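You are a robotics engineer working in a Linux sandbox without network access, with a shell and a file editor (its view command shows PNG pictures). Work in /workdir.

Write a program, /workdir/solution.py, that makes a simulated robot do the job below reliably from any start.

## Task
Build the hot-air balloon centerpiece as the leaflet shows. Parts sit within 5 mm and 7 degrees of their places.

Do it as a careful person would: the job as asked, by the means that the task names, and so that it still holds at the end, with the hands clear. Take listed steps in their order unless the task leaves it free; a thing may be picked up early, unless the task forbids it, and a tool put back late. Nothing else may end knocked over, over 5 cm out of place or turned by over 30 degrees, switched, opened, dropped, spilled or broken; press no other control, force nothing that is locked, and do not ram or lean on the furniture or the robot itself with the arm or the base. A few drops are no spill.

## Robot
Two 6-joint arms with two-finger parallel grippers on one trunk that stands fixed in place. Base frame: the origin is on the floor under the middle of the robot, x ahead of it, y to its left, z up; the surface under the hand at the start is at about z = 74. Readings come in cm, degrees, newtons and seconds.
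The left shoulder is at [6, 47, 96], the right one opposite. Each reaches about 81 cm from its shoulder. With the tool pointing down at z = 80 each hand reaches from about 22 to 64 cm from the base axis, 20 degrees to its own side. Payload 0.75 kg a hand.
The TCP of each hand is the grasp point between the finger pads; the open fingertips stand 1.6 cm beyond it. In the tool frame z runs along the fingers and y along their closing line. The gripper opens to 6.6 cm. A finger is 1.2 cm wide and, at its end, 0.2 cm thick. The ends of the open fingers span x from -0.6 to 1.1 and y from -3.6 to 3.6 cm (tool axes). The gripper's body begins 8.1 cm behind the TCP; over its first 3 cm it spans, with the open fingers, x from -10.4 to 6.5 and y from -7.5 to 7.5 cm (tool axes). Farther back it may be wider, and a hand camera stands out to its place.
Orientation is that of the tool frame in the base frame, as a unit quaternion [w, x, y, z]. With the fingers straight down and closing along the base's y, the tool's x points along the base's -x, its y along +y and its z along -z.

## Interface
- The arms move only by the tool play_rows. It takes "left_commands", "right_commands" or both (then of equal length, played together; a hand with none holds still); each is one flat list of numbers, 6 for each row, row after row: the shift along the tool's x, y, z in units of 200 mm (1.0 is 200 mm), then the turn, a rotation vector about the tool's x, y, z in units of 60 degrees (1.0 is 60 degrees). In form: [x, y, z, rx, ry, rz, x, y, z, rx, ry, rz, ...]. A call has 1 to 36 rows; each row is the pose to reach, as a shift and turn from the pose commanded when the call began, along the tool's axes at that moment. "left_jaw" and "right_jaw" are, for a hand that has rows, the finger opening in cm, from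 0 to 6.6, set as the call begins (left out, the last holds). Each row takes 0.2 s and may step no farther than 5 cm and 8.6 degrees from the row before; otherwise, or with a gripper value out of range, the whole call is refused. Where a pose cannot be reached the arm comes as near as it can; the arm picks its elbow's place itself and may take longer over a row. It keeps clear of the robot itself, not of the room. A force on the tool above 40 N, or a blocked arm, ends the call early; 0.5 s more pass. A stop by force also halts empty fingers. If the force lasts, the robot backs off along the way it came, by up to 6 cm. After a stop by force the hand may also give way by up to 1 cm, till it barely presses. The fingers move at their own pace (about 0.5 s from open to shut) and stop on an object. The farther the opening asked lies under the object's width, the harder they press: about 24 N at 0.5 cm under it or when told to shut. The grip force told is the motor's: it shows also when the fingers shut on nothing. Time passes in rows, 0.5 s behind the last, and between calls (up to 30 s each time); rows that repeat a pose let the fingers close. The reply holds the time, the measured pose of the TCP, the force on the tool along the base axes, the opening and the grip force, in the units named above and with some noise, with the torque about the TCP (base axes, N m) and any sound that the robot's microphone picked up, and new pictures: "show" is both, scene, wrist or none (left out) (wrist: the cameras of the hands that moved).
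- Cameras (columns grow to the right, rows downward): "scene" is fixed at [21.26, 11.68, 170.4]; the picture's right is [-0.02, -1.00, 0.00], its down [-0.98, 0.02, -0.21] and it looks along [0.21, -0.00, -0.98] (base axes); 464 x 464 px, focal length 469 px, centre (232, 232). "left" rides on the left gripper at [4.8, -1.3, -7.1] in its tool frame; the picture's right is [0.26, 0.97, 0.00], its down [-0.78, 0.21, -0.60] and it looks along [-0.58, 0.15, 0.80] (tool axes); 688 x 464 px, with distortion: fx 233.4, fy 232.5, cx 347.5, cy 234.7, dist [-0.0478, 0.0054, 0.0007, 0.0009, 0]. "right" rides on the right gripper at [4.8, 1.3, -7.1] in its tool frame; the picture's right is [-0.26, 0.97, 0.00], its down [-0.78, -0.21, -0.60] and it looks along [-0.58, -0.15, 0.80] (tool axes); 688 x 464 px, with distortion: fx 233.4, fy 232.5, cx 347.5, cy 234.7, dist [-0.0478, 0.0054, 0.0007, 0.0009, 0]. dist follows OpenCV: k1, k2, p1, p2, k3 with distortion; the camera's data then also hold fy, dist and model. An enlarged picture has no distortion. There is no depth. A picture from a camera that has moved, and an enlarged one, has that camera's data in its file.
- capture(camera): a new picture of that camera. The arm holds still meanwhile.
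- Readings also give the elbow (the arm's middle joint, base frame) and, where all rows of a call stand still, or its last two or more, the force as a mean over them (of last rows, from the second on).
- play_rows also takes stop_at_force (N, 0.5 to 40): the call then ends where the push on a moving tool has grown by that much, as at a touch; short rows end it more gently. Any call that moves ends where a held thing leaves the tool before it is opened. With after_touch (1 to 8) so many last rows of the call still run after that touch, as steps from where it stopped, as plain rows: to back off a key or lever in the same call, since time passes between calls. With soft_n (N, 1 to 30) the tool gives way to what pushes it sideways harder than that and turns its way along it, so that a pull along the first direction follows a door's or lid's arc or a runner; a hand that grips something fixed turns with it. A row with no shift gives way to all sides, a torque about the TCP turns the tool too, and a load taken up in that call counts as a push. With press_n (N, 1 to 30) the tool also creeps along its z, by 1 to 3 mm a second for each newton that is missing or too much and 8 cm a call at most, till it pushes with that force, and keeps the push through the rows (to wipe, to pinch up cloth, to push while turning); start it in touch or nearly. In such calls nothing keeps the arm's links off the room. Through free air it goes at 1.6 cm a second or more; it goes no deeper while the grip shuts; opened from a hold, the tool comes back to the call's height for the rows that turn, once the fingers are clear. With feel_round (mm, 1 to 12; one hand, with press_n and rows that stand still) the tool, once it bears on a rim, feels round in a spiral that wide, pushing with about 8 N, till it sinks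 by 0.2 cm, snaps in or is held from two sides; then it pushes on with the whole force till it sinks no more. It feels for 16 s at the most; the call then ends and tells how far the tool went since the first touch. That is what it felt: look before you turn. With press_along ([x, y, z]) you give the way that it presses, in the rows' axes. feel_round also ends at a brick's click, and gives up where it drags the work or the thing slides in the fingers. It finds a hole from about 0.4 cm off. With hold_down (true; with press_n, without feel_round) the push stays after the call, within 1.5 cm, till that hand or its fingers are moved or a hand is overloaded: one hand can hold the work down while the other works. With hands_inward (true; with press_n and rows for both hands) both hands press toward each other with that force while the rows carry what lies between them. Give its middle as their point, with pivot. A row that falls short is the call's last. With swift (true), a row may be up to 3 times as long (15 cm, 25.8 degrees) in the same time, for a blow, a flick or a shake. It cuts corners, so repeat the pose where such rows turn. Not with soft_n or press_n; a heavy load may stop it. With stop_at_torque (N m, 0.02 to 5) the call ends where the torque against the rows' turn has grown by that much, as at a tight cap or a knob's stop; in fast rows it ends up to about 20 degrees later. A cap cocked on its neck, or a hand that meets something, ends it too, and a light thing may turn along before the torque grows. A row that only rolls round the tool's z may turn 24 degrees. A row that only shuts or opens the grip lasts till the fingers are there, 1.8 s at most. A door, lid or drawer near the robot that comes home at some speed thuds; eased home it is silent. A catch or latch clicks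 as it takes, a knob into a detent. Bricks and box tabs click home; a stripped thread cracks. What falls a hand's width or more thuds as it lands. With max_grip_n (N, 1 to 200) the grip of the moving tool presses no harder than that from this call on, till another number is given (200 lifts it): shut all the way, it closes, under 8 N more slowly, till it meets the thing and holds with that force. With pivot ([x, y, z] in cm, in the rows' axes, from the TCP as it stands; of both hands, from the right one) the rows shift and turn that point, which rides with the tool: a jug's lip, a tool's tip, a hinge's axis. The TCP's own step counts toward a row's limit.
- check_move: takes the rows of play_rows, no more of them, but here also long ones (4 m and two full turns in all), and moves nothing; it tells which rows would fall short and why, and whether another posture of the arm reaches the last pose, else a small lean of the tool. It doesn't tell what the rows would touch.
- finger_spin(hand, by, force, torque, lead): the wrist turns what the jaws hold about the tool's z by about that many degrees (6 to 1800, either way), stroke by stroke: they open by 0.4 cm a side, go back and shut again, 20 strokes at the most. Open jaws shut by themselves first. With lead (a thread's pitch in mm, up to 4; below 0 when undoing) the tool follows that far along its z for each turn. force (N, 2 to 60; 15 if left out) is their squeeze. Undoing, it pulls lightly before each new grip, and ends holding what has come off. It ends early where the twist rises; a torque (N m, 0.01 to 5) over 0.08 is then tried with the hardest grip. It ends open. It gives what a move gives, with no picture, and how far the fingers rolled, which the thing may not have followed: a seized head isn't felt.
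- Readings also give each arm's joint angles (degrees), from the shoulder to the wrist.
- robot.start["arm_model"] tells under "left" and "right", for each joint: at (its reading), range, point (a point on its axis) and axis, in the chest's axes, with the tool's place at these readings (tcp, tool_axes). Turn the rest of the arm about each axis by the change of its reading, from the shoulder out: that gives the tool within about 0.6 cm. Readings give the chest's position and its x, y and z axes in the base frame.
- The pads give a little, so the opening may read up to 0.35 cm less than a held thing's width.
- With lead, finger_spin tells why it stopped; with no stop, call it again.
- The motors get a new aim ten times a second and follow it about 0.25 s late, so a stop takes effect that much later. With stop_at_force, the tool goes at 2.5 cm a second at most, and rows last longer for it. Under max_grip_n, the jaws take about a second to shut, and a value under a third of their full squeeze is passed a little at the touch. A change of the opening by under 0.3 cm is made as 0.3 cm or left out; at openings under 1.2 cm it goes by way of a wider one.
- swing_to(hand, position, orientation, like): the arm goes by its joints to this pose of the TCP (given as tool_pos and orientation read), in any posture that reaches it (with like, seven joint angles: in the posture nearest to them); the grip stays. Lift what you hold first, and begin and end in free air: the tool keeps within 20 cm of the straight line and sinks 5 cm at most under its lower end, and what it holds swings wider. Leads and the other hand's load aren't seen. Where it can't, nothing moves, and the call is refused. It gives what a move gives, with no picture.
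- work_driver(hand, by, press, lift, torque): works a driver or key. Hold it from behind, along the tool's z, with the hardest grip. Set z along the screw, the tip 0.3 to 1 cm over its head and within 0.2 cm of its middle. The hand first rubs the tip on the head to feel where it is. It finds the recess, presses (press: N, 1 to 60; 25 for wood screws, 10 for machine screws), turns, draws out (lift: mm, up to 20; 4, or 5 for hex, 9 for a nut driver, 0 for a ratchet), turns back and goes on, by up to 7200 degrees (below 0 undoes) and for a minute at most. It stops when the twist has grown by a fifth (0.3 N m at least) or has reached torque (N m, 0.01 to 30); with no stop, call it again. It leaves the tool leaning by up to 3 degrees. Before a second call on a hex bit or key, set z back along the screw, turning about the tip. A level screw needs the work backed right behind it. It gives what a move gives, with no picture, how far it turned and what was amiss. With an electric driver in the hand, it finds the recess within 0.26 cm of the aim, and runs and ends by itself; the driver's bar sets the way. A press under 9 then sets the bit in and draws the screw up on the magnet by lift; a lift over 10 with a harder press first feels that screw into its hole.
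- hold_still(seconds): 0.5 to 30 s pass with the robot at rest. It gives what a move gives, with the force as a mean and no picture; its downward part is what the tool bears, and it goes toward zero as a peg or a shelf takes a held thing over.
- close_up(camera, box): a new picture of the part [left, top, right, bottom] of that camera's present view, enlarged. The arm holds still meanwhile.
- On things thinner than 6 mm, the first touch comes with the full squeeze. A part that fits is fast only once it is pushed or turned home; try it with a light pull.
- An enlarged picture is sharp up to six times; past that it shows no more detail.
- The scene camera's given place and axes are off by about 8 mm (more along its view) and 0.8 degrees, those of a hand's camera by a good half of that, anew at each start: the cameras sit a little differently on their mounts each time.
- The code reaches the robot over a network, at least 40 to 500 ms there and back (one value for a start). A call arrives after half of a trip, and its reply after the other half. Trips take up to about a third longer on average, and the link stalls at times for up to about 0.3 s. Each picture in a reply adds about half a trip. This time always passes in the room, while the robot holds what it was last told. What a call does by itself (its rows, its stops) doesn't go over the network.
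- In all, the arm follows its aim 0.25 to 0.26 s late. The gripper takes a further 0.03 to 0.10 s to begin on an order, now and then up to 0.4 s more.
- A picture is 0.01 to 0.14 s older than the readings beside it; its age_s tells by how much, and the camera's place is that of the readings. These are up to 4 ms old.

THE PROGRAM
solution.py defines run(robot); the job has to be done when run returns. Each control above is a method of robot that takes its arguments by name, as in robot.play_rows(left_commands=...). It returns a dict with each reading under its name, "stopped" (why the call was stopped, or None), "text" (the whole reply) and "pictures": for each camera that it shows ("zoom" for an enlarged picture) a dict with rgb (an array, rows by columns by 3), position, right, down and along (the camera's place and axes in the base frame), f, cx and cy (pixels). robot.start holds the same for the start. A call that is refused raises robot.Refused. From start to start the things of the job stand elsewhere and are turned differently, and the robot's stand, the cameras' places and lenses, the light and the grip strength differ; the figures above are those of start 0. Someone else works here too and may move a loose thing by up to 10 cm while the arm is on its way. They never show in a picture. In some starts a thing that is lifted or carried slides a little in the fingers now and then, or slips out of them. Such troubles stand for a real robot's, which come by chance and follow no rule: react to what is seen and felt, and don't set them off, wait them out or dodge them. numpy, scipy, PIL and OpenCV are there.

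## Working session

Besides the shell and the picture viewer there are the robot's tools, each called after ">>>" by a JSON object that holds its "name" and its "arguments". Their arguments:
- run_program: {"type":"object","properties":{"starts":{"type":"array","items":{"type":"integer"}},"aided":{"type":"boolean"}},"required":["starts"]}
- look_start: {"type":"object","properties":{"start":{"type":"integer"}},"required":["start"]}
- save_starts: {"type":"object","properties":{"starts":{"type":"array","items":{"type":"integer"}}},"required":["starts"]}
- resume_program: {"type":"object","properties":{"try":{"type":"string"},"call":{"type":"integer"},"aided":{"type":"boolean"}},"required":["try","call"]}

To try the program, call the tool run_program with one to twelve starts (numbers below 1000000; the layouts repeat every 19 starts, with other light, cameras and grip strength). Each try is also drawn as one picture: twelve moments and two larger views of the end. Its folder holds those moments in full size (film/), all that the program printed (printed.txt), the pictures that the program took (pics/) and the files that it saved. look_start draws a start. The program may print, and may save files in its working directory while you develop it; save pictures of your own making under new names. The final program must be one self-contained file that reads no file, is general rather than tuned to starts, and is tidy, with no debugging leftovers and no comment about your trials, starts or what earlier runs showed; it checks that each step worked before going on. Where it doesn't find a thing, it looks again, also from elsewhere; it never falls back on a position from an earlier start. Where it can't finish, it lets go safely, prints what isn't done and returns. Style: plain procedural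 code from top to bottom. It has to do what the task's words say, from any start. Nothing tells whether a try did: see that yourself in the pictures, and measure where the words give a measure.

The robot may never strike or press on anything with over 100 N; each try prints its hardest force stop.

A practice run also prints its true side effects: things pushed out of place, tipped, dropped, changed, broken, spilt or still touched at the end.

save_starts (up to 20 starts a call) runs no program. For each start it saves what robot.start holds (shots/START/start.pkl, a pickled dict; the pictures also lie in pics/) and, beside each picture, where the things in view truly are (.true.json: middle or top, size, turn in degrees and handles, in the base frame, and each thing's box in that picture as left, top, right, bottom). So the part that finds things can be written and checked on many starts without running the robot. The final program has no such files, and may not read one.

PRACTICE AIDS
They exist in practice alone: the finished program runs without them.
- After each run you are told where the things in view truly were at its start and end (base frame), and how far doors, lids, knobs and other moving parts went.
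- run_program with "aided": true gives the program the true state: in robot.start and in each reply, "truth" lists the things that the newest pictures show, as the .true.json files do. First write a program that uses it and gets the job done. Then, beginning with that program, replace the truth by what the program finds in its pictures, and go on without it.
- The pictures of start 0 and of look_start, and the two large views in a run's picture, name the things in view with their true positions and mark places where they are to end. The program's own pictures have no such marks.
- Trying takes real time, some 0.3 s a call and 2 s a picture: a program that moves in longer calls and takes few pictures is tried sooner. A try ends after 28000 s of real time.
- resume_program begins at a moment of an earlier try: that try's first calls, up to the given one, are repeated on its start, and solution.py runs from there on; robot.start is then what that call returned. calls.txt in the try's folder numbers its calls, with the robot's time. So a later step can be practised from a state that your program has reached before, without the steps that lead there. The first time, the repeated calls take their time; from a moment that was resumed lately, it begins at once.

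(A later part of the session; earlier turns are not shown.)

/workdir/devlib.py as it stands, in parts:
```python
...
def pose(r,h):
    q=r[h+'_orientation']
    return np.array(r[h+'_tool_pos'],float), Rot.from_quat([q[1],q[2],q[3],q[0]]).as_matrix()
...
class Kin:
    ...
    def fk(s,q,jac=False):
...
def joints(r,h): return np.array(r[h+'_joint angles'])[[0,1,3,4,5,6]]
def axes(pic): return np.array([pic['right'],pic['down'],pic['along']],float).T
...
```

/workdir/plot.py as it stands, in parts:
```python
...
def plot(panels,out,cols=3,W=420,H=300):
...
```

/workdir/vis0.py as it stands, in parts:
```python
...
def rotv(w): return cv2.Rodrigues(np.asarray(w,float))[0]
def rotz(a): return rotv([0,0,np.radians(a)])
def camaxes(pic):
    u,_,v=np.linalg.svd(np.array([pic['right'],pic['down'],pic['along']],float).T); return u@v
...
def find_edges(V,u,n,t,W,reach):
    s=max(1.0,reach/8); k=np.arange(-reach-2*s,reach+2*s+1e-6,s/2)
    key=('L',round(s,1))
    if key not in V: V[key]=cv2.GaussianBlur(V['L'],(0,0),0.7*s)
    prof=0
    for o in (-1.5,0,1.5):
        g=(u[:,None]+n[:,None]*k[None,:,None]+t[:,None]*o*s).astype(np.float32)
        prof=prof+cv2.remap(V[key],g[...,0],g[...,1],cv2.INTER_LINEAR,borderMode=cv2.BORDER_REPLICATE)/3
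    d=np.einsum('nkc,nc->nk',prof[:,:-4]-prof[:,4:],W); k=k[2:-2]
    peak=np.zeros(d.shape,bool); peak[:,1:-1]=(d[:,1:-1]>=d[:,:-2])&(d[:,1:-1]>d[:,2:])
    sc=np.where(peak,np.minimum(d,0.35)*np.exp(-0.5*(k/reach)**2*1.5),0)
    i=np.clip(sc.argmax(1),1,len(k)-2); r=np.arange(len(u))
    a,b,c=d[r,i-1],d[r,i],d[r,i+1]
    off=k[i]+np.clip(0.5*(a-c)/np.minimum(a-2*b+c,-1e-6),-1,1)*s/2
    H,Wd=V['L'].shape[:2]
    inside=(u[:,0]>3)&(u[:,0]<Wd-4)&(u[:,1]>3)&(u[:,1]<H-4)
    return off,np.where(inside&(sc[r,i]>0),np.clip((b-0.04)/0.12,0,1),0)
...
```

View /workdir/tmp/a.png

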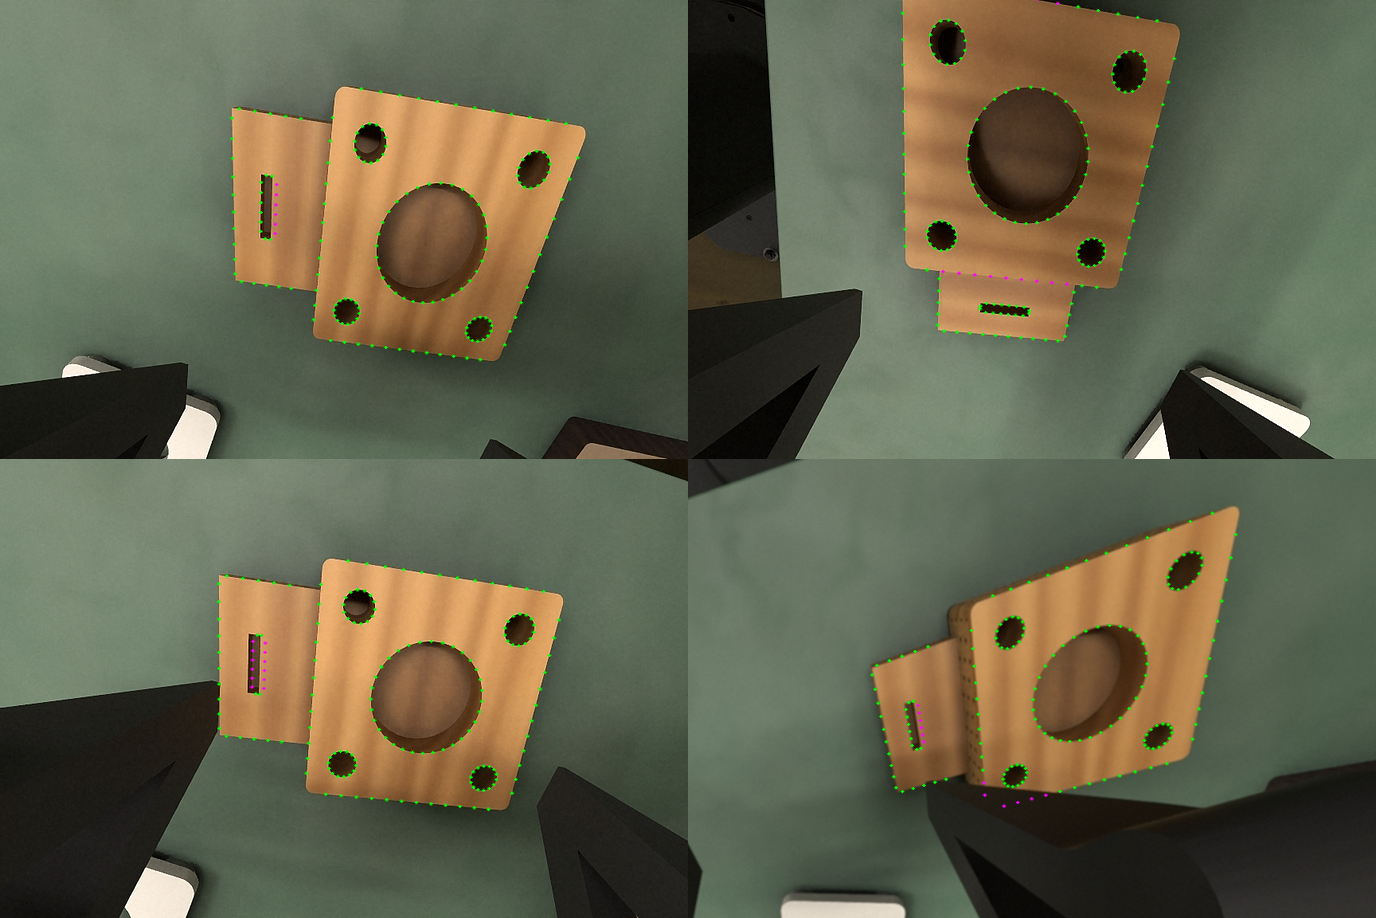

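```bash
cd /workdir; python3 - <<'EOF'
s=open('vis0.py').read()
s=s.replace("V[key]=cv2.GaussianBlur(V['L'],(0,0),0.7*s)","V[key]=cv2.GaussianBlur(V['rgb'].astype(np.float32)+10,(0,0),0.6*s)")
s=s.replace("    d=np.einsum('nkc,nc->nk',prof[:,:-4]-prof[:,4:],W); k=k[2:-2]","    prof=prof/prof.mean(1,keepdims=True)\n    d=np.einsum('nkc,nc->nk',prof[:,:-4]-prof[:,4:],W); k=k[2:-2]")
open('vis0.py','w').write(s)
EOF
sed -i 's/g0=np.array.*/g0=np.array([2.8,0.54,2.05,3.0,-2.4,-7.8,-6.5,1.12,0.23])/' cal1.py; python3 cal1.py; cat > cal2.py <<'EOF'
from vis0 import *
import pickle
from devlib import *
np.set_printoptions(precision=2,suppress=True,linewidth=200)
for run,k,l,p,R,p1,R1,q in pickle.load(open('tmp/cal1.pkl','rb')):
    if q<0.7 or run=='005_start0' and k>=19 or run=='005_start13' and k>=19: continue
    h=l['cam']; pt,Rt=pose(l['r'],h)
    Re=R@R1.T; pe=p+Re@(pt-p1)-pt
    w=Rot.from_matrix(Re).as_rotvec(degrees=True); qq=joints(l['r'],h)
    az=np.radians(qq[0])*(-1 if h=='left' else 1); A=rotz(np.degrees(az))
    print(run[4:],h[0],k,'q',qq,'| arm-frame w',A.T@w,'dp',A.T@pe,'| tool w',Rt.T@w,'dp',Rt.T@pe)
EOF
python3 cal2.py | sed 's/  */ /g'
```

```text
005_start0 29 [ 2.796  0.521  2.038  3.002 -2.427 -7.792 -6.489  1.119  0.216] [0.004 0.008 0.007 0.006 0.012 0.008 0.006 0.007 0.008]
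005_start5 38 [ 2.795  0.516  2.033  2.996 -2.415 -7.796 -6.491  1.116  0.218] [0.002 0.002 0.003 0.004 0.016 0.005 0.006 0.002 0.005]
005_start13 25 [ 2.794  0.515  2.032  2.998 -2.422 -7.791 -6.487  1.113  0.214] [0.001 0.003 0.003 0.005 0.014 0.009 0.011 0.004 0.003]
start0 l 0 q [49.8 27.9 80.8 0.1 71.9 49.6] | arm-frame w [ 3.76 -3.59 -1.53] dp [ 0.49 -1.01 -0.24] | tool w [ 0.29 -5.2 1.49] dp [ 0.45 -1.03 0.24]
start0 l 1 q [49.8 26.6 74.6 0.1 81.7 49.6] | arm-frame w [ 4.05 -3.64 -0.96] dp [ 0.45 -0.9 -0.25] | tool w [ 0.13 -5.48 0.77] dp [ 0.38 -0.94 0.23]
start0 l 2 q [49.7 26.3 59.5 0.1 96.8 49.5] | arm-frame w [ 4.19 -3.63 0.2 ] dp [ 0.41 -0.91 -0.28] | tool w [ 0.06 -5.53 -0.38] dp [ 0.41 -0.91 0.26]
start0 l 3 q [46.5 33. 72. 0.2 75.7 46.4] | arm-frame w [ 3.76 -3.46 -1.28] dp [ 0.39 -0.94 -0.24] | tool w [-0.09 -5.12 1.24] dp [ 0.42 -0.93 0.24]
start0 l 4 q [52.4 25.8 86.6 0.1 69.7 52.1] | arm-frame w [ 3.64 -3.59 -1.78] dp [ 0.54 -1.02 -0.22] | tool w [ 0.57 -5.12 1.65] dp [ 0.47 -1.05 0.2 ]
start0 l 5 q [46.4 23.9 89.8 0.2 68.3 46.5] | arm-frame w [ 3.59 -3.75 -1.89] dp [ 0.37 -0.93 -0.25] | tool w [ 0.22 -5.22 1.78] dp [ 0.42 -0.91 0.24]
start0 l 6 q [52.5 34.2 71.1 0.1 76.2 52.2] | arm-frame w [ 3.86 -3.51 -1.26] dp [ 0.54 -1.03 -0.28] | tool w [ 0.39 -5.23 1.16] dp [ 0.48 -1.07 0.27]
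start0 l 7 q [51.8 26.7 85.1 0. 70.1 6.7] | arm-frame w [ 3.39 -3.36 -1.76] dp [ 0.42 -0.86 -0.23] | tool w [-3.03 -3.75 1.65] dp [-0.32 -0.91 0.22]
start0 l 8 q [ 51.8 26.7 85.1 0. 70.4 -38.2] | arm-frame w [ 3.35 -2.97 -1.75] dp [ 0.41 -0.69 -0.2 ] | tool w [-4.52 -0.24 1.62] dp [-0.75 -0.29 0.18]
start0 l 9 q [ 51.7 26.6 85.1 -0.1 70.4 -82.9] | arm-frame w [ 3.47 -2.63 -1.72] dp [ 0.61 -0.54 -0.2 ] | tool w [-3.05 3.18 1.59] dp [-0.61 0.55 0.17]
start0 l 10 q [51.7 26.6 85. 0. 70.5 6.1] | arm-frame w [ 3.38 -3.35 -1.73] dp [ 0.38 -0.85 -0.22] | tool w [-3.07 -3.7 1.61] dp [-0.3 -0.89 0.21]
start0 l 11 q [51.7 26.6 85. 0.1 70.4 96.1] | arm-frame w [ 4.16 -3.6 -1.73] dp [ 0.69 -1.05 -0.24] | tool w [ 4.04 -3.8 1.58] dp [ 1.12 -0.58 0.22]
start0 l 12 q [ 51.6 26.5 85. 0.3 70.3 140.8] | arm-frame w [ 4.4 -3.22 -1.76] dp [ 0.87 -0.93 -0.21] | tool w [ 5.49 -0.31 1.63] dp [1.27 0.17 0.18]
start0 l 13 q [51.6 26.5 85. 0.1 70.4 51.6] | arm-frame w [ 3.65 -3.57 -1.72] dp [ 0.53 -0.99 -0.22] | tool w [ 0.49 -5.12 1.6 ] dp [ 0.44 -1.04 0.21]
start0 l 14 q [ 56.5 22.1 93.7 -14. 58.8 63.1] | arm-frame w [ 3.03 -3.7 -2.81] dp [ 0.89 -1.4 0.11] | tool w [ 2. -4.65 2.28] dp [ 0.62 -1.51 -0.3 ]
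start0 l 15 q [55.4 34. 72.6 -8.5 87.1 56.5] | arm-frame w [ 3.88 -3.67 -1.84] dp [ 0.72 -0.94 -0.27] | tool w [ 0.77 -5.59 0.31] dp [ 0.36 -1.16 -0.05]
start0 l 16 q [47. 34.1 74.1 10.7 84.5 45.1] | arm-frame w [ 4.24 -3.31 -0.89] dp [ 0.19 -0.83 -0.64] | tool w [-0.64 -5.39 0.54] dp [ 0.29 -0.73 0.73]
start0 l 17 q [47. 20.6 96. 12.1 55.2 41.2] | arm-frame w [ 3.5 -3.42 -1.54] dp [ 0.23 -1.04 -0.25] | tool w [ 0.1 -4.41 2.62] dp [ 0.6 -0.79 0.46]
start0 l 18 q [49.4 28. 81.9 0.1 71.6 49.6] | arm-frame w [ 3.73 -3.59 -1.6 ] dp [ 0.48 -0.99 -0.24] | tool w [ 0.3 -5.19 1.51] dp [ 0.44 -1.01 0.23]
start5 l 0 q [54.5 42.4 55.6 -0.2 82.9 54.2] | arm-frame w [ 0.28 -1.51 3.78] dp [-0.01 -0.32 -0.06] | tool w [ 1.08 -1.07 -3.78] dp [ 0.26 -0.18 0.06]
start5 l 1 q [54.4 42.7 46.3 -0.2 93.6 54.2] | arm-frame w [ 0.45 -1.47 3.78] dp [-0.02 -0.35 -0.06] | tool w [ 1.02 -1.08 -3.8 ] dp [ 0.29 -0.19 0.06]
start5 l 2 q [ 54.4 51.2 13.9 -0.2 115.2 54.1] | arm-frame w [ 0.34 -1.48 3.79] dp [ 0.13 -0.33 0.02] | tool w [ 1. -1.12 -3.79] dp [ 0.19 -0.3 -0.02]
start5 l 3 q [51. 49.9 44.4 -0.1 86.7 50.9] | arm-frame w [ 0.36 -1.57 3.8 ] dp [-0.1 -0.29 -0.07] | tool w [ 1.02 -1.21 -3.81] dp [ 0.28 -0.11 0.07]
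start5 l 4 q [56.6 40. 65.8 -0.2 76.6 56.1] | arm-frame w [ 0.43 -1.59 3.75] dp [ 0.04 -0.4 -0.04] | tool w [ 1.15 -1.11 -3.77] dp [ 0.31 -0.26 0.04]
start5 l 5 q [51.4 36.6 71.3 -0.2 74.3 51.4] | arm-frame w [ 0.35 -1.75 3.8 ] dp [-0.03 -0.31 -0.07] | tool w [ 1.23 -1.24 -3.82] dp [ 0.26 -0.17 0.07]
start5 l 6 q [56.3 52.9 39. -0.2 89.4 55.8] | arm-frame w [ 0.32 -1.49 3.78] dp [-0.04 -0.35 -0.1 ] | tool w [ 1.1 -1.03 -3.79] dp [ 0.31 -0.16 0.1 ]
start5 l 7 q [55.9 41.1 63.4 -0.2 77.8 10.9] | arm-frame w [ 0.42 -2.01 3.81] dp [ 0.31 -0.14 -0.05] | tool w [ 0.11 -2.01 -3.83] dp [-0.28 -0.19 0.03]
start5 l 8 q [ 55.9 41. 63.5 -0.2 77.7 -34.1] | arm-frame w [ 0.22 -2.32 3.86] dp [ 0.67 -0.18 -0.07] | tool w [-1.36 -1.87 -3.87] dp [-0.66 0.23 0.05]
start5 l 9 q [ 55.9 40.9 63.5 -0.2 77.8 -78.9] | arm-frame w [-0.23 -2.31 3.82] dp [ 0.93 -0.42 -0.06] | tool w [-2.19 -0.82 -3.81] dp [-0.59 0.83 0.02]
start5 l 10 q [55.9 40.9 63.6 -0.2 77.8 10.1] | arm-frame w [ 0.4 -2.01 3.82] dp [ 0.32 -0.13 -0.05] | tool w [ 0.1 -2.01 -3.84] dp [-0.29 -0.19 0.04]
start5 l 11 q [55.9 40.8 63.5 0. 77.9 99.9] | arm-frame w [ 0.05 -1.39 3.75] dp [ 0. -0.74 -0.04] | tool w [ 1.34 0.33 -3.75] dp [0.73 0.13 0.04]
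start5 l 12 q [ 55.9 40.8 63.5 -0.1 78. 144.9] | arm-frame w [-0.31 -1.37 3.8 ] dp [ 0.22 -1.05 -0.06] | tool w [ 0.4 1.38 -3.78] dp [0.79 0.73 0.05]
start5 l 13 q [55.9 40.7 63.5 0. 77.7 55.6] | arm-frame w [ 0.38 -1.55 3.79] dp [ 0.03 -0.38 -0.05] | tool w [ 1.14 -1.09 -3.8 ] dp [ 0.29 -0.24 0.05]
start5 l 14 q [ 60.6 35.7 74.3 -14.2 65.4 65.3] | arm-frame w [-0.17 -2.28 3.41] dp [ 0.09 -0.48 0.02] | tool w [ 1.18 -0.88 -3.83] dp [ 0.36 -0.32 -0.12]
start5 l 15 q [58.9 52. 42.3 -7.8 99.6 58.3] | arm-frame w [ 1.07 -1.84 3.42] dp [ 0.02 -0.44 -0.09] | tool w [ 1.05 -0.87 -3.8 ] dp [ 0.37 -0.26 0.02]
start5 l 16 q [51.5 49.8 48.8 11.4 93.2 51.3] | arm-frame w [ 1.02 -0.9 3.84] dp [-0.06 -0.31 -0.15] | tool w [ 1.15 -1.22 -3.72] dp [ 0.23 -0.15 0.22]
start5 l 17 q [52.1 32.9 79. 10.6 59.2 47.7] | arm-frame w [-0.13 -1.09 4. ] dp [ 0.04 -0.27 -0.04] | tool w [ 1.05 -1.45 -3.75] dp [ 0.18 -0.18 0.08]
start5 l 18 q [53.8 42.4 58.7 0.1 80.3 53.7] | arm-frame w [ 0.35 -1.53 3.79] dp [-0. -0.36 -0.06] | tool w [ 1.09 -1.12 -3.8 ] dp [ 0.29 -0.21 0.06]
start5 r 19 q [55.4 44.1 50.6 0.2 86.3 55. ] | arm-frame w [-1.99 -3.78 1.87] dp [0.99 1.58 0.21] | tool w [-1.93 -3.82 -1.84] dp [ 0.72 1.72 -0.23]
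start5 r 20 q [55.4 44.8 38.6 0.2 98.2 55. ] | arm-frame w [-2. -3.83 1.48] dp [0.92 1.53 0.16] | tool w [-1.96 -3.87 -1.44] dp [ 0.72 1.63 -0.18]
start5 r 21 q [ 55.4 52.6 13.6 0.1 114.5 54.9] | arm-frame w [-1.87 -3.2 0.92] dp [1.28 1.54 0.09] | tool w [-1.54 -3.38 -0.91] dp [ 0.53 1.94 -0.1 ]
start5 r 22 q [52.1 51.6 43.3 0.1 85.9 51.7] | arm-frame w [-2.11 -3.67 1.93] dp [0.95 1.63 0.21] | tool w [-1.56 -3.95 -1.91] dp [ 0.7 1.75 -0.22]
start5 r 23 q [57.9 41.9 64. 0. 76.3 57.3] | arm-frame w [-2.03 -3.86 2.22] dp [1.07 1.62 0.21] | tool w [-2.11 -3.87 -2.13] dp [ 0.79 1.77 -0.25]
start5 r 24 q [57.8 54.8 37.6 0. 88.8 57.3] | arm-frame w [-2.06 -3.65 1.83] dp [1.02 1.65 0.22] | tool w [-1.95 -3.73 -1.78] dp [ 0.85 1.74 -0.25]
start5 r 25 q [53. 38.4 70.2 0. 73.5 52.7] | arm-frame w [-1.86 -3.75 2.34] dp [0.99 1.54 0.17] | tool w [-1.82 -3.82 -2.26] dp [ 0.63 1.71 -0.21]
start5 r 26 q [56.9 41.5 62.5 -0.1 77.1 12.1] | arm-frame w [-1.74 -4.04 2.2 ] dp [0.7 1.65 0.24] | tool w [ 0.89 -4.33 -2.16] dp [-0.33 1.76 -0.26]
start5 r 27 q [ 56.9 41.5 62.5 -0.1 77.1 -33. ] | arm-frame w [-1.48 -4.13 2.18] dp [0.4 1.43 0.25] | tool w [ 3.52 -2.64 -2.15] dp [-1.11 0.98 -0.26]
start5 r 28 q [ 56.9 41.5 62.5 -0.1 77. -78. ] | arm-frame w [-1.06 -4.08 2.22] dp [0.32 1.04 0.23] | tool w [ 4.22 0.23 -2.21] dp [-1.09 -0.1 -0.23]
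start5 r 29 q [56.9 41.7 62.3 0. 77.2 11.3] | arm-frame w [-1.78 -3.99 2.17] dp [0.72 1.65 0.22] | tool w [ 1. -4.27 -2.14] dp [-0.38 1.76 -0.23]
start5 r 30 q [ 57. 41.7 62.3 0. 77.1 101.4] | arm-frame w [-1.9 -3.28 2.17] dp [1.31 1.3 0.25] | tool w [-3.6 -1.24 -2.14] dp [ 1.53 1.02 -0.27]
start5 r 31 q [ 57. 41.8 62.4 0. 76.7 146.1] | arm-frame w [-1.5 -3.13 2.21] dp [1.26 0.96 0.27] | tool w [-3.02 1.75 -2.19] dp [ 1.58 -0.09 -0.29]
start5 r 32 q [57. 41.8 62.1 0.1 77.5 56.9] | arm-frame w [-2.05 -3.84 2.14] dp [1.03 1.61 0.23] | tool w [-2.08 -3.85 -2.1 ] dp [ 0.79 1.73 -0.25]
start5 r 33 q [ 61.8 37.6 73.1 -14.3 64.7 66.7] | arm-frame w [-1.75 -3.48 3.04] dp [1.28 1.92 0.41] | tool w [-2.86 -3.28 -2.33] dp [ 0.93 2.03 -0.71]
start5 r 34 q [54.1 34.7 78.1 10.3 57.7 49.2] | arm-frame w [-2.29 -3.79 1.78] dp [0.84 1.53 0.48] | tool w [-1.68 -3.56 -2.71] dp [ 0.76 1.64 -0.09]
start5 r 35 q [53.1 49.8 48.4 11.7 92.1 51.5] | arm-frame w [-2.01 -3.89 1.38] dp [ 0.89 1.47 -0.05] | tool w [-1.41 -4. -1.76] dp [0.58 1.6 0.18]
start5 r 36 q [ 59.8 54.8 38.7 -7.4 100.3 58.9] | arm-frame w [-1.93 -3.67 2.35] dp [ 1.15 1.65 -0.08] | tool w [-2.15 -4.04 -1.33] dp [ 0.83 1.78 -0.41]
start5 r 37 q [55.5 46. 56.7 -0.2 79.5 55.4] | arm-frame w [-2.02 -3.85 2.15] dp [1.01 1.63 0.19] | tool w [-1.98 -3.93 -2.05] dp [ 0.76 1.75 -0.24]
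start13 l 0 q [46.7 42.8 54.3 -0.2 83.8 46.5] | arm-frame w [-0.3 -0.94 2.72] dp [-0.09 0.09 -0.86] | tool w [ 0.91 -0.4 -2.72] dp [-0.01 0.12 0.86]
start13 l 1 q [46.6 43.1 44.5 -0.2 94.5 46.4] | arm-frame w [-0.24 -0.94 2.66] dp [-0.16 0.09 -0.88] | tool w [ 0.9 -0.4 -2.66] dp [0.02 0.15 0.88]
start13 l 2 q [ 46.5 52.1 14.1 -0.2 114.3 46.2] | arm-frame w [-0.26 -0.93 2.55] dp [-0.06 0.1 -0.84] | tool w [ 0.86 -0.43 -2.55] dp [-0.04 0.1 0.84]
start13 l 3 q [43.6 52.6 40.9 -0.2 87.5 43.4] | arm-frame w [-0.41 -0.9 2.7 ] dp [-0.09 0.13 -0.85] | tool w [ 0.94 -0.33 -2.69] dp [-0.03 0.14 0.85]
start13 l 4 q [48.3 40.8 65.7 -0.2 76. 48.1] | arm-frame w [-0.24 -0.85 2.81] dp [-0.1 0.12 -0.84] | tool w [ 0.87 -0.29 -2.8 ] dp [-0.04 0.12 0.85]
start13 l 5 q [43. 39. 68.5 -0.2 75. 43.1] | arm-frame w [-0.36 -1.06 2.79] dp [-0.07 0.15 -0.87] | tool w [ 1.07 -0.44 -2.78] dp [-0.08 0.14 0.87]
start13 l 6 q [48.8 53.3 39.8 -0.2 88.6 48.5] | arm-frame w [-0.21 -0.81 2.72] dp [-0.13 0.08 -0.86] | tool w [ 0.79 -0.32 -2.72] dp [0.01 0.14 0.87]
start13 l 7 q [48. 41.8 63.5 0. 77. 2.9] | arm-frame w [-0.08 -1.01 2.75] dp [ 0.24 -0.02 -0.86] | tool w [ 0.23 -1. -2.75] dp [-0.27 -0.03 0.85]
start13 l 8 q [ 48. 41.7 63.7 0.1 77.1 -42.3] | arm-frame w [-0.02 -1.22 2.77] dp [ 0.38 -0.39 -0.84] | tool w [-0.72 -1. -2.76] dp [-0.57 -0.01 0.83]
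start13 l 9 q [ 48. 41.6 63.4 -0.1 77.3 -87. ] | arm-frame w [-0.18 -1.3 2.78] dp [ 0.26 -0.7 -0.82] | tool w [-1.28 -0.36 -2.77] dp [-0.72 0.26 0.8 ]
start13 l 10 q [48. 41.6 63.7 0.1 77. 2.6] | arm-frame w [-0.1 -1.02 2.76] dp [ 0.24 -0.02 -0.84] | tool w [ 0.26 -1.02 -2.75] dp [-0.27 -0.03 0.83]
start13 l 11 q [47.9 41.5 63.9 0.1 76.6 92.3] | arm-frame w [-0.39 -0.94 2.8 ] dp [-0.48 -0.04 -0.84] | tool w [ 0.92 0.52 -2.78] dp [0.02 0.45 0.85]
start13 l 12 q [ 47.9 41.5 63.9 0.1 76.7 137.4] | arm-frame w [-0.54 -1.03 2.74] dp [-0.57 -0.42 -0.83] | tool w [ 0.23 1.19 -2.72] dp [-0.12 0.67 0.86]
start13 l 13 q [47.9 41.4 63.9 -0.1 76.7 48. ] | arm-frame w [-0.27 -0.9 2.77] dp [-0.11 0.11 -0.85] | tool w [ 0.9 -0.33 -2.77] dp [-0.03 0.13 0.86]
start13 l 14 q [ 52. 35.1 76.7 -13.2 61.6 57.3] | arm-frame w [-0.85 -1.44 2.59] dp [-0.02 0.18 -0.7 ] | tool w [ 1. -0.15 -2.92] dp [0.04 0.1 0.71]
start13 l 15 q [51.6 51.4 44.9 -9.3 96.7 51.3] | arm-frame w [ 0.31 -1.34 2.52] dp [-0.29 0.2 -0.85] | tool w [ 0.89 -0.35 -2.71] dp [0.01 0.1 0.91]
start13 l 16 q [44.1 51.5 46.1 10. 95.2 44.2] | arm-frame w [ 0.32 -0.34 2.74] dp [-0.26 0.01 -0.94] | tool w [ 0.77 -0.38 -2.64] dp [-0.09 0.16 0.96]
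start13 l 17 q [44.1 34.5 77.8 12.2 60.2 39. ] | arm-frame w [-0.71 -0.39 2.89] dp [ 0.04 0.06 -0.84] | tool w [ 0.86 -0.45 -2.84] dp [-0.1 0.2 0.81]
start13 l 18 q [46.1 43.6 58.1 0.2 79.6 46.1] | arm-frame w [-0.3 -0.89 2.78] dp [-0.12 0.08 -0.85] | tool w [ 0.9 -0.36 -2.77] dp [0.01 0.14 0.85]
```

```bash
cd /workdir; cat > cal3.py <<'EOF'
from vis0 import *
import pickle
from devlib import *
from scipy.optimize import least_squares
np.set_printoptions(precision=2,suppress=True,linewidth=200)
O=pickle.load(open('tmp/cal1.pkl','rb'))
for run,h in (('005_start0','left'),('005_start5','left'),('005_start5','right'),('005_start13','left')):
    K=Kin(pickle.load(open(f'shots/{run[9:]}/start.pkl','rb')),h)
    D=[o for o in O if o[0]==run and o[2]['cam']==h and o[7]>0.7]
    def res(x,prior=True):
        out=[]
        for _,k,l,p,R,p1,R1,q in D:
            pt,Rt=pose(l['r'],h); J=K.fk(joints(l['r'],h),True)[2]; d=J@np.radians(x[:6])
            qq=joints(l['r'],h); pa,Ra=K.fk(qq); pb,Rb=K.fk(qq+x[:6])
            Re=Rb@Ra.T
            pl=Rt.T@(p1-pt); Rl=Rt.T@R1
            M=rotv(np.radians(x[12:15]))
            pw=pt+pb-pa+x[6:9]+Re@Rt@(M@pl+x[9:12]); Rw=Re@Rt@M@Rl
            out.append(np.r_[(pw-p)/0.05,Rot.from_matrix(Rw@R.T).as_rotvec(degrees=True)/0.15])
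        out=np.array(out)
        return np.r_[out.ravel(),x/np.array([1,1,1,3,3,3,1,1,1,1,1,1,1,1,1])] if prior else out*[.05,.05,.05,.15,.15,.15]
    s=least_squares(res,np.zeros(15)); print(run,h,'joint',s.x[:6],'base',s.x[6:9],'mount',s.x[9:],'rms',res(s.x,False).std(0),'max',np.abs(res(s.x,False)).max(0))
    l=D[0][2]; pt,Rt=pose(l['r'],h); print('   cam in tool',Rt.T@(l['pic']['position']-pt), (Rt.T@camaxes(l['pic'])).T.ravel().round(3).tolist())
EOF
python3 cal3.py
```

```text
005_start0 left joint [ 1.21  0.49 -0.54 -4.23 -2.95  1.04] base [-1.32 -0.21 -0.09] mount [ 0.24 -0.04  0.04  0.49 -0.22 -0.1 ] rms [0.02 0.02 0.02 0.06 0.07 0.03] max [0.03 0.05 0.04 0.13 0.13 0.07]
   cam in tool [ 4.75 -1.39 -7.12] [0.257, 0.966, 0.002, -0.775, 0.207, -0.598, -0.578, 0.152, 0.802]
005_start5 left joint [-0.44  0.52 -0.38  0.14 -1.96  2.98] base [-0.98 -0.27  0.32] mount [ 0.03  0.49  0.07 -0.46 -0.24 -0.36] rms [0.02 0.03 0.02 0.07 0.04 0.05] max [0.06 0.05 0.09 0.16 0.08 0.11]
   cam in tool [ 4.93 -1.28 -7.11] [0.258, 0.966, 0.001, -0.775, 0.207, -0.597, -0.577, 0.153, 0.802]
005_start5 right joint [ 1.1   0.38 -0.41 -1.61 -3.62 -0.58] base [-0.88 -0.11  0.06] mount [ 0.2   0.44 -0.29  0.24 -0.44 -0.04] rms [0.03 0.03 0.04 0.11 0.1  0.07] max [0.1  0.08 0.15 0.37 0.38 0.19]
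   cam in tool [ 4.73  1.21 -7.16] [-0.257, 0.967, 0.003, -0.776, -0.204, -0.597, -0.576, -0.155, 0.803]
005_start13 left joint [ 0.3   0.1  -0.11  0.39 -1.11  2.68] base [-0.32  0.4  -0.05] mount [-0.36  0.33  0.76 -0.2   0.1  -0.31] rms [0.02 0.02 0.02 0.06 0.04 0.03] max [0.04 0.03 0.04 0.21 0.08 0.05]
   cam in tool [ 4.72 -1.3  -7.11] [0.258, 0.966, -0.001, -0.775, 0.207, -0.597, -0.576, 0.155, 0.802]
```

```bash
mkdir -p /workdir/src; cd /workdir; cat > src/10_base.py <<'EOF'
import cv2
import numpy as np

TABLE = 74.0
UP = np.array([0.0, 0.0, 1.0])
SIDES = ("left", "right")


# ---------------------------------------------------------------- poses

def rotation(vector):
    """The rotation matrix of a rotation vector in degrees."""
    return cv2.Rodrigues(np.radians(np.array(vector, float)))[0]


def pose(place=(0, 0, 0), turn=(0, 0, 0)):
    T = np.eye(4)
    T[:3, :3] = rotation(turn)
    T[:3, 3] = place
    return T


def inv(T):
    return np.linalg.inv(T)


def apply(T, points):
    return np.asarray(points, float) @ T[:3, :3].T + T[:3, 3]


def nudged(T, step):
    """T shifted by step[:3] and turned about its own origin by step[3:], in base axes."""
    N = T.copy()
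    N[:3, 3] += step[:3]
    if len(step) > 3:
        N[:3, :3] = rotation(step[3:6]) @ T[:3, :3]
    return N


def step_to(A, B):
    """The step for which nudged(A, step) is B."""
    R = B[:3, :3] @ A[:3, :3].T
    axis = np.array([R[2, 1] - R[1, 2], R[0, 2] - R[2, 0], R[1, 0] - R[0, 1]]) / 2
    sine, cosine = norm(axis), (np.trace(R) - 1) / 2
    if sine < 1e-6 and cosine < 0:
        turn = cv2.Rodrigues(R)[0].ravel()
    else:
        turn = axis * np.arctan2(sine, cosine) / max(sine, 1e-12)
    return np.r_[B[:3, 3] - A[:3, 3], np.degrees(turn)]


def norm(v):
    return np.linalg.norm(v, axis=-1)


def unit(v):
    return v / (norm(v)[..., None] + 1e-12)


def wrap(angle, period=360.0):
    return (angle + period / 2) % period - period / 2


def yaw_of(T):
    return np.degrees(np.arctan2(T[1, 0] - T[0, 1], T[0, 0] + T[1, 1]))


def tilt_of(T):
    return np.degrees(np.arccos(np.clip(T[2, 2], -1, 1)))


def levelled(T):
    return pose(T[:3, 3], (0, 0, yaw_of(T)))


def lifted(T, height):
    return nudged(T, height * UP)


def slopes(function, x, steps):
    """The value of a function at x and its Jacobian by forward differences."""
    value = function(x)
    columns = [(function(x + h * e) - value) / h for h, e in zip(steps, np.eye(len(x)))]
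    return value, np.array(columns).T

EOF
cat > src/20_arm.py <<'EOF'

# ---------------------------------------------------------------- arm geometry

JOINTS = [0, 1, 3, 4, 5, 6]
WRIST_TO_TOOL = np.array([[0.0, 0, 1], [0, 1, 0], [-1, 0, 0]])


def about(axis, angle):
    c, s = np.cos(angle), np.sin(angle)
    if axis == "x":
        return np.array([[1, 0, 0], [0, c, -s], [0, s, c]])
    if axis == "y":
        return np.array([[c, 0, s], [0, 1, 0], [-s, 0, c]])
    return np.array([[c, -s, 0], [s, c, 0], [0, 0, 1]])


def make_arm(start, side):
    model = start["arm_model"][side]
    shoulder, elbow, wrist = (np.array(model["point"][i]) for i in (1, 3, 5))
    mirror = model["axis"][0][2]
    at = np.array(model["at"])[JOINTS]
    outward = about("z", np.radians(mirror * at[0]))[:, 0]
    upper = elbow - shoulder
    return {
        "side": side,
        "shoulder": shoulder + start["chest position"],
        "links": (norm(upper), norm(wrist - elbow), norm(np.array(model["tcp"]) - wrist)),
        "bend": np.arctan2(upper @ outward, upper[2]) - np.radians(at[1]),
        "signs": np.array([mirror, 1, 1, mirror, 1, mirror]),
        "limits": np.array(model["range"])[JOINTS],
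        "errors": np.zeros(15),
        "sag": np.zeros(6),
        "band": np.array([0.27, 0.7, 0.4, 0.15, 0.15, 0.3]),
        "doubt": np.tile(np.diag([0.3, 0.02]), (6, 1, 1)),
        "jaw": 6.6,
    }


def forward(arm, q):
    """The pose of the TCP that the motors report at the joint angles q."""
    a = np.radians(q * arm["signs"])
    upper, fore, hand = arm["links"]
    R = about("z", a[0])
    place = arm["shoulder"] + R @ about("y", a[1] + arm["bend"])[:, 2] * upper
    R = R @ about("y", a[1] + a[2] - np.pi / 2)
    place = place + R[:, 0] * fore
    R = R @ about("x", a[3]) @ about("y", a[4]) @ about("x", a[5])
    T = np.eye(4)
    T[:3, :3] = R @ WRIST_TO_TOOL
    T[:3, 3] = place + R[:, 0] * hand
    return T


def backward(arm, T):
    """The joint angles for a reported pose; out of reach, the arm is stretched toward it."""
    upper, fore, hand = arm["links"]
    wrist = T[:3, 3] - hand * T[:3, 2] - arm["shoulder"]
    span = np.clip(norm(wrist), 5.0, upper + fore)
    slope = np.arctan2(norm(wrist[:2]), wrist[2])
    first = slope - np.arccos(min(1, (upper ** 2 + span ** 2 - fore ** 2) / (2 * upper * span)))
    second = slope + np.arccos(min(1, (fore ** 2 + span ** 2 - upper ** 2) / (2 * fore * span)))
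    waist = np.arctan2(wrist[1], wrist[0])
    M = (about("z", waist) @ about("y", second - np.pi / 2)).T @ T[:3, :3] @ WRIST_TO_TOOL.T
    a = [waist, first - arm["bend"], second - first + arm["bend"], np.arctan2(M[1, 0], -M[2, 0]),
         np.arccos(np.clip(M[0, 0], -1, 1)), np.arctan2(M[0, 1], M[0, 2])]
    return np.degrees(a) * arm["signs"]


def true_tool(arm, q, errors=None):
    """Where the TCP truly is. The errors are six joint offsets, a base shift and the camera's mount."""
    errors = arm["errors"] if errors is None else errors
    return nudged(forward(arm, q + errors[:6]), errors[6:9])


def camera_on_tool(arm, errors=None):
    errors = arm["errors"] if errors is None else errors
    return pose(errors[9:12], errors[12:15]) @ arm["camera"]


def tool(arm):
    return true_tool(arm, arm["q"])


def joints_for(arm, T):
    return backward(arm, nudged(T, -arm["errors"][6:9])) - arm["errors"][:6]


def ease(arm, q):
    """How many degrees a posture keeps from the joint limits and from a stretched elbow or wrist."""
    low, high = arm["limits"].T
    return min((q - low).min(), (high - q).min(), q[2] - 20, q[4] - 10, 100 - abs(q[3]))

EOF
cat > src/30_move.py <<'EOF'

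# ---------------------------------------------------------------- moving against the joints' friction

def take_readings(arm, reply):
    """Refines the coarsely rounded joint angles with the finely read place of the TCP."""
    q = np.array(reply[arm["side"] + "_joint angles"])[JOINTS]
    place, J = slopes(lambda x: forward(arm, x)[:3, 3], q, [0.01] * 6)
    miss = reply[arm["side"] + "_tool_pos"] - place
    arm["q"] = q + J.T @ np.linalg.solve(J @ J.T + 0.02 * np.eye(3), miss)
    arm["gap"] = reply[arm["side"] + "_finger_gap"]


def play(job, arm, aims, **options):
    """Plays joint aims as rows, in as many calls as it takes. Tells why it was stopped, if it was."""
    side, poses = arm["side"], []
    last = backward(arm, arm["command"])
    for aim in aims:
        step = step_to(forward(arm, last), forward(arm, aim))
        count = int(max(norm(step[:3]) / 4.0, norm(step[3:]) / 7.5)) + 1
        poses += [forward(arm, last + (aim - last) * (k + 1) / count) for k in range(count)]
        last = aim
    while poses:
        rows, origin = [], inv(arm["command"])
        while poses and len(rows) < 36 and (not rows or norm(rows[-1][3:]) < 2.5):
            arm["command"] = poses.pop(0)
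            rows.append(step_to(np.eye(4), origin @ arm["command"]) / [20, 20, 20, 60, 60, 60])
        options[side + "_commands"] = np.ravel(rows).tolist()
        reply = job["robot"].play_rows(**options)
        options.pop(side + "_jaw", None)
        job["reply"] = reply
        for each in job["arms"].values():
            take_readings(each, reply)
        strayed = step_to(forward(arm, arm["q"]), arm["command"])
        if reply["stopped"] or norm(strayed[:3]) > 4.5:
            arm["command"] = forward(arm, arm["q"])
            arm["doubt"][:, 0, 0] += 0.3
            return reply["stopped"] or "the arm fell short"
    return None


def learn_friction(arm, aim, way, travel):
    """Updates each joint's sag and dead band from where it came to rest."""
    for j in range(6):
        P = arm["doubt"][j] + np.diag([2e-4, 2e-5]) * (1 + abs(travel[j]))
        if way[j] and travel[j] * way[j] > 0.04:
            H = np.array([1.0, -way[j]])
            miss = arm["q"][j] - (aim[j] + arm["sag"][j] - way[j] * arm["band"][j])
            gain = P @ H / (H @ P @ H + 0.005 + 0.002 * abs(travel[j]))
            arm["sag"][j] += gain[0] * miss
            arm["band"][j] = np.clip(arm["band"][j] + gain[1] * miss, 0.05, 1.3)
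            P = P - np.outer(gain, H @ P)
        arm["doubt"][j] = P


def follow(job, arm, path, free=True, **options):
    """Goes through joint angles, leading each joint by its dead band, and ends slack inside it."""
    before = arm["q"]
    reached, way, aims = before, np.zeros(6), []
    for q in path:
        moving = np.abs(q - reached) > 0.02
        way = np.where(moving, np.sign(q - reached), way)
        reached = np.where(moving, q, reached)
        aims.append(q - arm["sag"] + way * arm["band"])
    aim = aims[-1]
    stopped = play(job, arm, aims + [aim, aim, path[-1] - arm["sag"]], **options)
    if free and not stopped:
        learn_friction(arm, aim, way, (arm["q"] - before) * (np.sign(path[-1] - before) == way))
    return stopped

EOF
cat > build.sh <<'EOF'
cd /workdir; cat src/*.py > sol.py
EOF
sh build.sh; cat > solution.py <<'EOF'
import sys,os,pickle; sys.path.insert(0,'/workdir')
from sol import *
def run(robot):
    job=dict(robot=robot,arms={s:make_arm(robot.start,s) for s in SIDES})
    for s,a in job['arms'].items():
        take_readings(a,robot.start); a['command']=forward(a,a['q'])
    L=[]; rng=np.random.default_rng(1)
    DOWN=lambda p: pose(p,(0,180,0))
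    def go(a,q,tag):
        q0=a['q']; n=int(np.abs(q-q0).max()/4)+1
        st=follow(job,a,[q0+(q-q0)*(k+1)/n for k in range(n)])
        r=job['reply']
        L.append((a['side'],tag,q0,q,a['q'],a['sag'].copy(),a['band'].copy(),st,np.array(r[a['side']+'_tool_pos'])-forward(a,np.array(r[a['side']+'_joint angles'])[JOINTS])[:3,3]))
    for s,o,y in (('left','right',-38),('right','left',38)):
        a=job['arms'][o]; go(a,joints_for(a,DOWN((30,y,106))),'park')
        a=job['arms'][s]; go(a,joints_for(a,DOWN((33,1,98))),'far')
        qc=joints_for(a,DOWN((33,1,88))); go(a,qc,'far')
        for k in range(25):
            q=qc+rng.normal(size=6)*[.7,.7,.7,1,1,1]
            go(a,q,'a'); go(a,q,'b')
            go(a,a['q']+rng.normal(size=6)*[0.1,0,0,0.2,0.2,0.2],'w')
        go(a,joints_for(a,DOWN((33,1,98))),'far')
    pickle.dump(L,open('L.pkl','wb'))
EOF
```

```text
(no output)
```

>>> {"name": "run_program", "arguments": {"starts": [5], "aided": true}}

```text
start 5: the program ran to its end; ended at 261 s after 158 calls; force stops 0; side effects: none; picture: runs/006_start5/film.png
truly, at the start (base frame, cm): wooden balloon basket middle [35.8, 3.2, 76.0], turned -99.0 degrees; yellow mint cup middle [58.8, 18.6, 75.7], turned 1.0 degrees; wide blue straw middle [38.9, 26.6, 79.4], turned -90.0 degrees; wide blue straw middle [44.1, 26.6, 79.4], turned -90.0 degrees; wide blue straw middle [38.9, 21.4, 79.4], turned -90.0 degrees; wide blue straw middle [44.1, 21.4, 79.4], turned -90.0 degrees; white balloon collar middle [35.2, -24.0, 74.9], turned -129.0 degrees; striped paper balloon middle [48.0, -17.5, 81.3], turned -90.0 degrees; gold star topper middle [52.5, 19.8, 77.4], turned -90.0 degrees; small chalkboard middle [52.5, 13.2,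 77.9], turned -90.0 degrees
truly, at the end (base frame, cm): wooden balloon basket middle [35.8, 3.2, 76.0], turned -99.0 degrees; yellow mint cup middle [58.8, 18.6, 75.7], turned 1.0 degrees; wide blue straw middle [38.9, 26.6, 79.4], turned -90.0 degrees; wide blue straw middle [44.1, 26.6, 79.4], turned -90.0 degrees; wide blue straw middle [38.9, 21.4, 79.4], turned -90.0 degrees; wide blue straw middle [44.1, 21.4, 79.4], turned -90.0 degrees; white balloon collar middle [35.2, -24.0, 74.9], turned -129.0 degrees; striped paper balloon middle [48.0, -17.5, 81.3], turned -90.0 degrees; gold star topper middle [52.5, 19.8, 77.4], turned -90.0 degrees; small chalkboard middle [52.5, 13.2, 77.9], turned -90.0 degrees
```

```bash
cd /workdir; python3 - <<'EOF'
import pickle,numpy as np,glob
from plot import plot
np.set_printoptions(precision=2,suppress=True,linewidth=200)
L=pickle.load(open(sorted(glob.glob('runs/*'))[-1]+'/L.pkl','rb'))
for l in L:
    if l[1] in('park','far'): print(l[0],l[1],l[4]-l[3],l[5],l[6],l[7],l[8])
P=[]
for s in ('left','right'):
    print(np.std([l[8] for l in L if l[0]==s],0),np.mean([l[8] for l in L if l[0]==s],0))
    for t in 'abw': print(s,t,np.sqrt(np.mean([(l[4]-l[3])**2 for l in L[10:] if l[0]==s and l[1]==t],0)))
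    for j in range(6):
        P.append((f'{s} {j}',[(np.clip([(l[3]-l[2])[j] for l in L if l[0]==s and l[1]==t],-1,1),[(l[4]-l[3])[j] for l in L if l[0]==s and l[1]==t]) for t in 'abw']))
plot(P,'tmp/p.png',6,300,260)
EOF
```

```text
right park [-0.72 -0.76  0.63  0.82 -0.45 -0.85] [-0.55 -0.55  0.47  0.   -0.41 -0.65] [0.23 0.66 0.37 0.15 0.18 0.26] None [ 0.    0.02 -0.02]
left far [ 0.29  0.26  0.   -0.41  0.27  0.02] [0.23 0.2  0.   0.   0.23 0.02] [0.25 0.69 0.4  0.15 0.13 0.3 ] None [ 0.03  0.02 -0.03]
left far [-0.16  0.57 -0.32 -0.39 -0.08  0.02] [ 0.13  0.66 -0.19  0.    0.2   0.02] [0.21 0.66 0.47 0.15 0.11 0.3 ] None [-0.01 -0.02 -0.01]
left far [ 0.26 -0.09  0.23 -0.12 -0.18  0.22] [ 0.02  0.77 -0.31 -0.47  0.41  0.04] [0.18 0.8  0.24 0.06 0.05 0.3 ] None [ 0.04  0.06 -0.  ]
left park [-0.16 -1.27  0.1   0.69 -0.43 -0.35] [ 0.    0.64 -0.3  -0.33  0.3   0.01] [0.18 0.79 0.24 0.05 0.05 0.3 ] None [0.01 0.01 0.  ]
right far [ 0.55  1.9  -1.25 -0.11  0.58  0.47] [-0.31  0.21  0.01 -0.1  -0.21 -0.45] [0.14 0.43 0.22 0.14 0.16 0.18] None [ 0.01 -0.01 -0.03]
right far [ 0.36  1.13 -0.84  0.1   0.64  0.27] [-0.07  1.01 -0.4  -0.05  0.04 -0.27] [0.23 0.66 0.33 0.1  0.35 0.25] None [ 0.01 -0.   -0.04]
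right far [-0.05 -0.19  0.25 -0.1  -0.43 -0.13] [-0.04  0.44 -0.21 -0.16  0.21 -0.12] [0.22 0.74 0.16 0.06 0.06 0.3 ] None [ 0.02 -0.   -0.04]
[0.02 0.03 0.03] [ 0.02  0.01 -0.  ]
left a [0.1  0.15 0.24 0.08 0.22 0.14]
left b [0.07 0.13 0.27 0.09 0.26 0.09]
left w [0.07 0.02 0.1  0.13 0.21 0.14]
[0.03 0.02 0.03] [ 0.02  0.01 -0.01]
right a [0.1  0.21 0.27 0.12 0.22 0.16]
right b [0.09 0.16 0.26 0.08 0.26 0.12]
right w [0.08 0.03 0.15 0.11 0.21 0.14]
```

View /workdir/tmp/p.png

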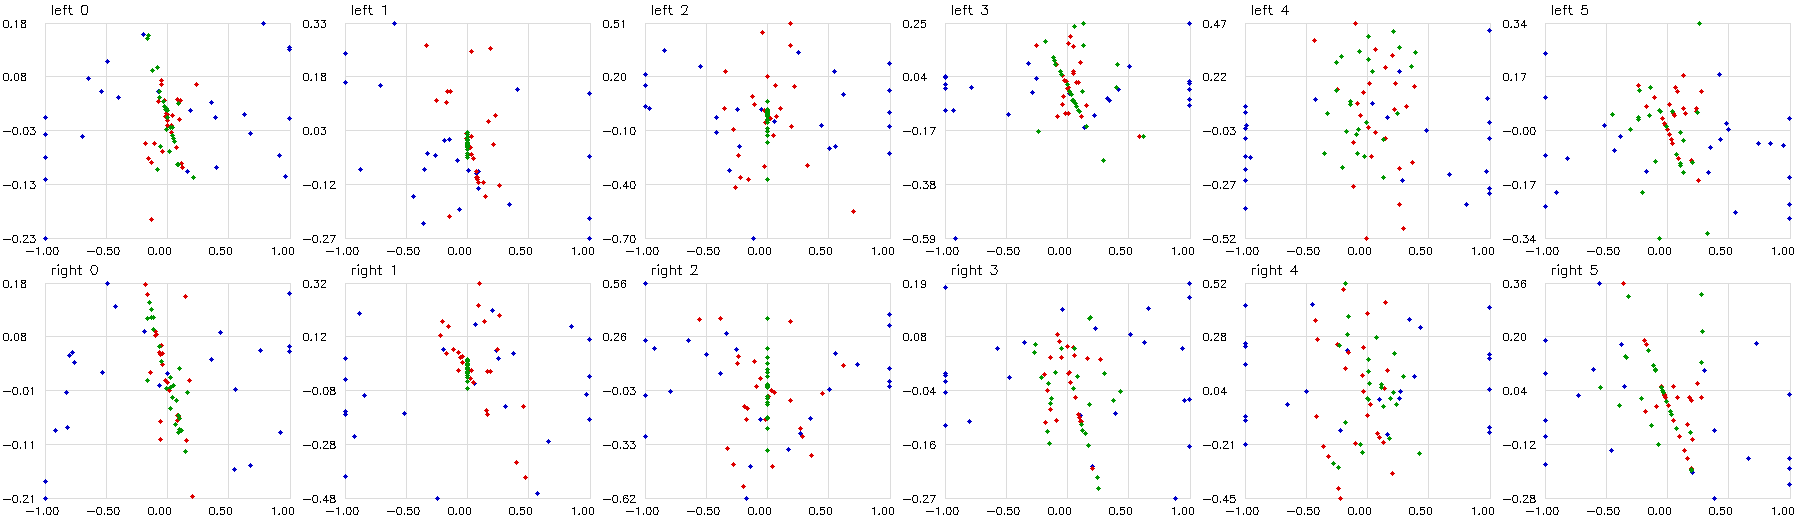

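```bash
cd /workdir; cat > solution.py <<'EOF'
import sys,os,pickle; sys.path.insert(0,'/workdir')
from sol import *
def run(robot):
    job=dict(robot=robot,arms={s:make_arm(robot.start,s) for s in SIDES})
    for s,a in job['arms'].items():
        take_readings(a,robot.start); a['command']=forward(a,a['q'])
    L=[]; rng=np.random.default_rng(1)
    DOWN=lambda p: pose(p,(0,180,0))
    a=job['arms']['right']; play(job,a,[joints_for(a,DOWN((30,-38,106)))])
    a=job['arms']['left']; play(job,a,[joints_for(a,DOWN((33,1,98)))])
    c=joints_for(a,DOWN((33,1,88))); play(job,a,[c]*5)
    for j,st,n in ((4,0.05,20),(2,0.05,20),(3,0.05,12),(0,0.05,12),(1,0.1,14)):
        for sg,m in ((1,n),(-1,2*n),(1,n)):
            for k in range(m):
                c=c.copy(); c[j]+=sg*st
                play(job,a,[c,c]); L.append((j,c,a['q'],np.array(job['reply']['left_joint angles'])[JOINTS],job['reply']['left_tool_pos'],forward(a,c)[:3,3]))
    for k in range(30):
        play(job,a,[c,c]); L.append((9,c,a['q'],np.array(job['reply']['left_joint angles'])[JOINTS],job['reply']['left_tool_pos'],forward(a,c)[:3,3]))
    pickle.dump(L,open('L.pkl','wb'))
EOF
```

```text
(no output)
```

>>> {"name": "run_program", "arguments": {"starts": [5], "aided": true}}

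```text
start 5: the program ran to its end; ended at 401 s after 345 calls; force stops 0; side effects: none; picture: runs/007_start5/film.png
truly, at the start (base frame, cm): wooden balloon basket middle [35.8, 3.2, 76.0], turned -99.0 degrees; yellow mint cup middle [58.8, 18.6, 75.7], turned 1.0 degrees; wide blue straw middle [38.9, 26.6, 79.4], turned -90.0 degrees; wide blue straw middle [44.1, 26.6, 79.4], turned -90.0 degrees; wide blue straw middle [38.9, 21.4, 79.4], turned -90.0 degrees; wide blue straw middle [44.1, 21.4, 79.4], turned -90.0 degrees; white balloon collar middle [35.2, -24.0, 74.9], turned -129.0 degrees; striped paper balloon middle [48.0, -17.5, 81.3], turned -90.0 degrees; gold star topper middle [52.5, 19.8, 77.4], turned -90.0 degrees; small chalkboard middle [52.5, 13.2, 77.9], turned -90.0 degrees
truly, at the end (base frame, cm): wooden balloon basket middle [35.8, 3.2, 76.0], turned -99.0 degrees; yellow mint cup middle [58.8, 18.6, 75.7], turned 1.0 degrees; wide blue straw middle [38.9, 26.6, 79.4], turned -90.0 degrees; wide blue straw middle [44.1, 26.6, 79.4], turned -90.0 degrees; wide blue straw middle [38.9, 21.4, 79.4], turned -90.0 degrees; wide blue straw middle [44.1, 21.4, 79.4], turned -90.0 degrees; white balloon collar middle [35.2, -24.0, 74.9], turned -129.0 degrees; striped paper balloon middle [48.0, -17.5, 81.3], turned -90.0 degrees; gold star topper middle [52.5, 19.8, 77.4], turned -90.0 degrees; small chalkboard middle [52.5, 13.2, 77.9], turned -90.0 degrees; pink cart wheel middle [29.5, -49.3, 79.1], turned -90.0 degrees; white cart upright middle [48.0, -50.0, 81.7], turned -90.0 degrees; white scalloped rail middle [35.5, -54.5, 76.5], turned -90.0 degrees; pink cart wheel middle [29.5, -59.7, 79.1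], turned -90.0 degrees; white scalloped rail middle [41.5, -54.5, 76.5], turned -90.0 degrees; leaflet middle [77.1, 3.2, 87.3], turned -89.0 degrees
```

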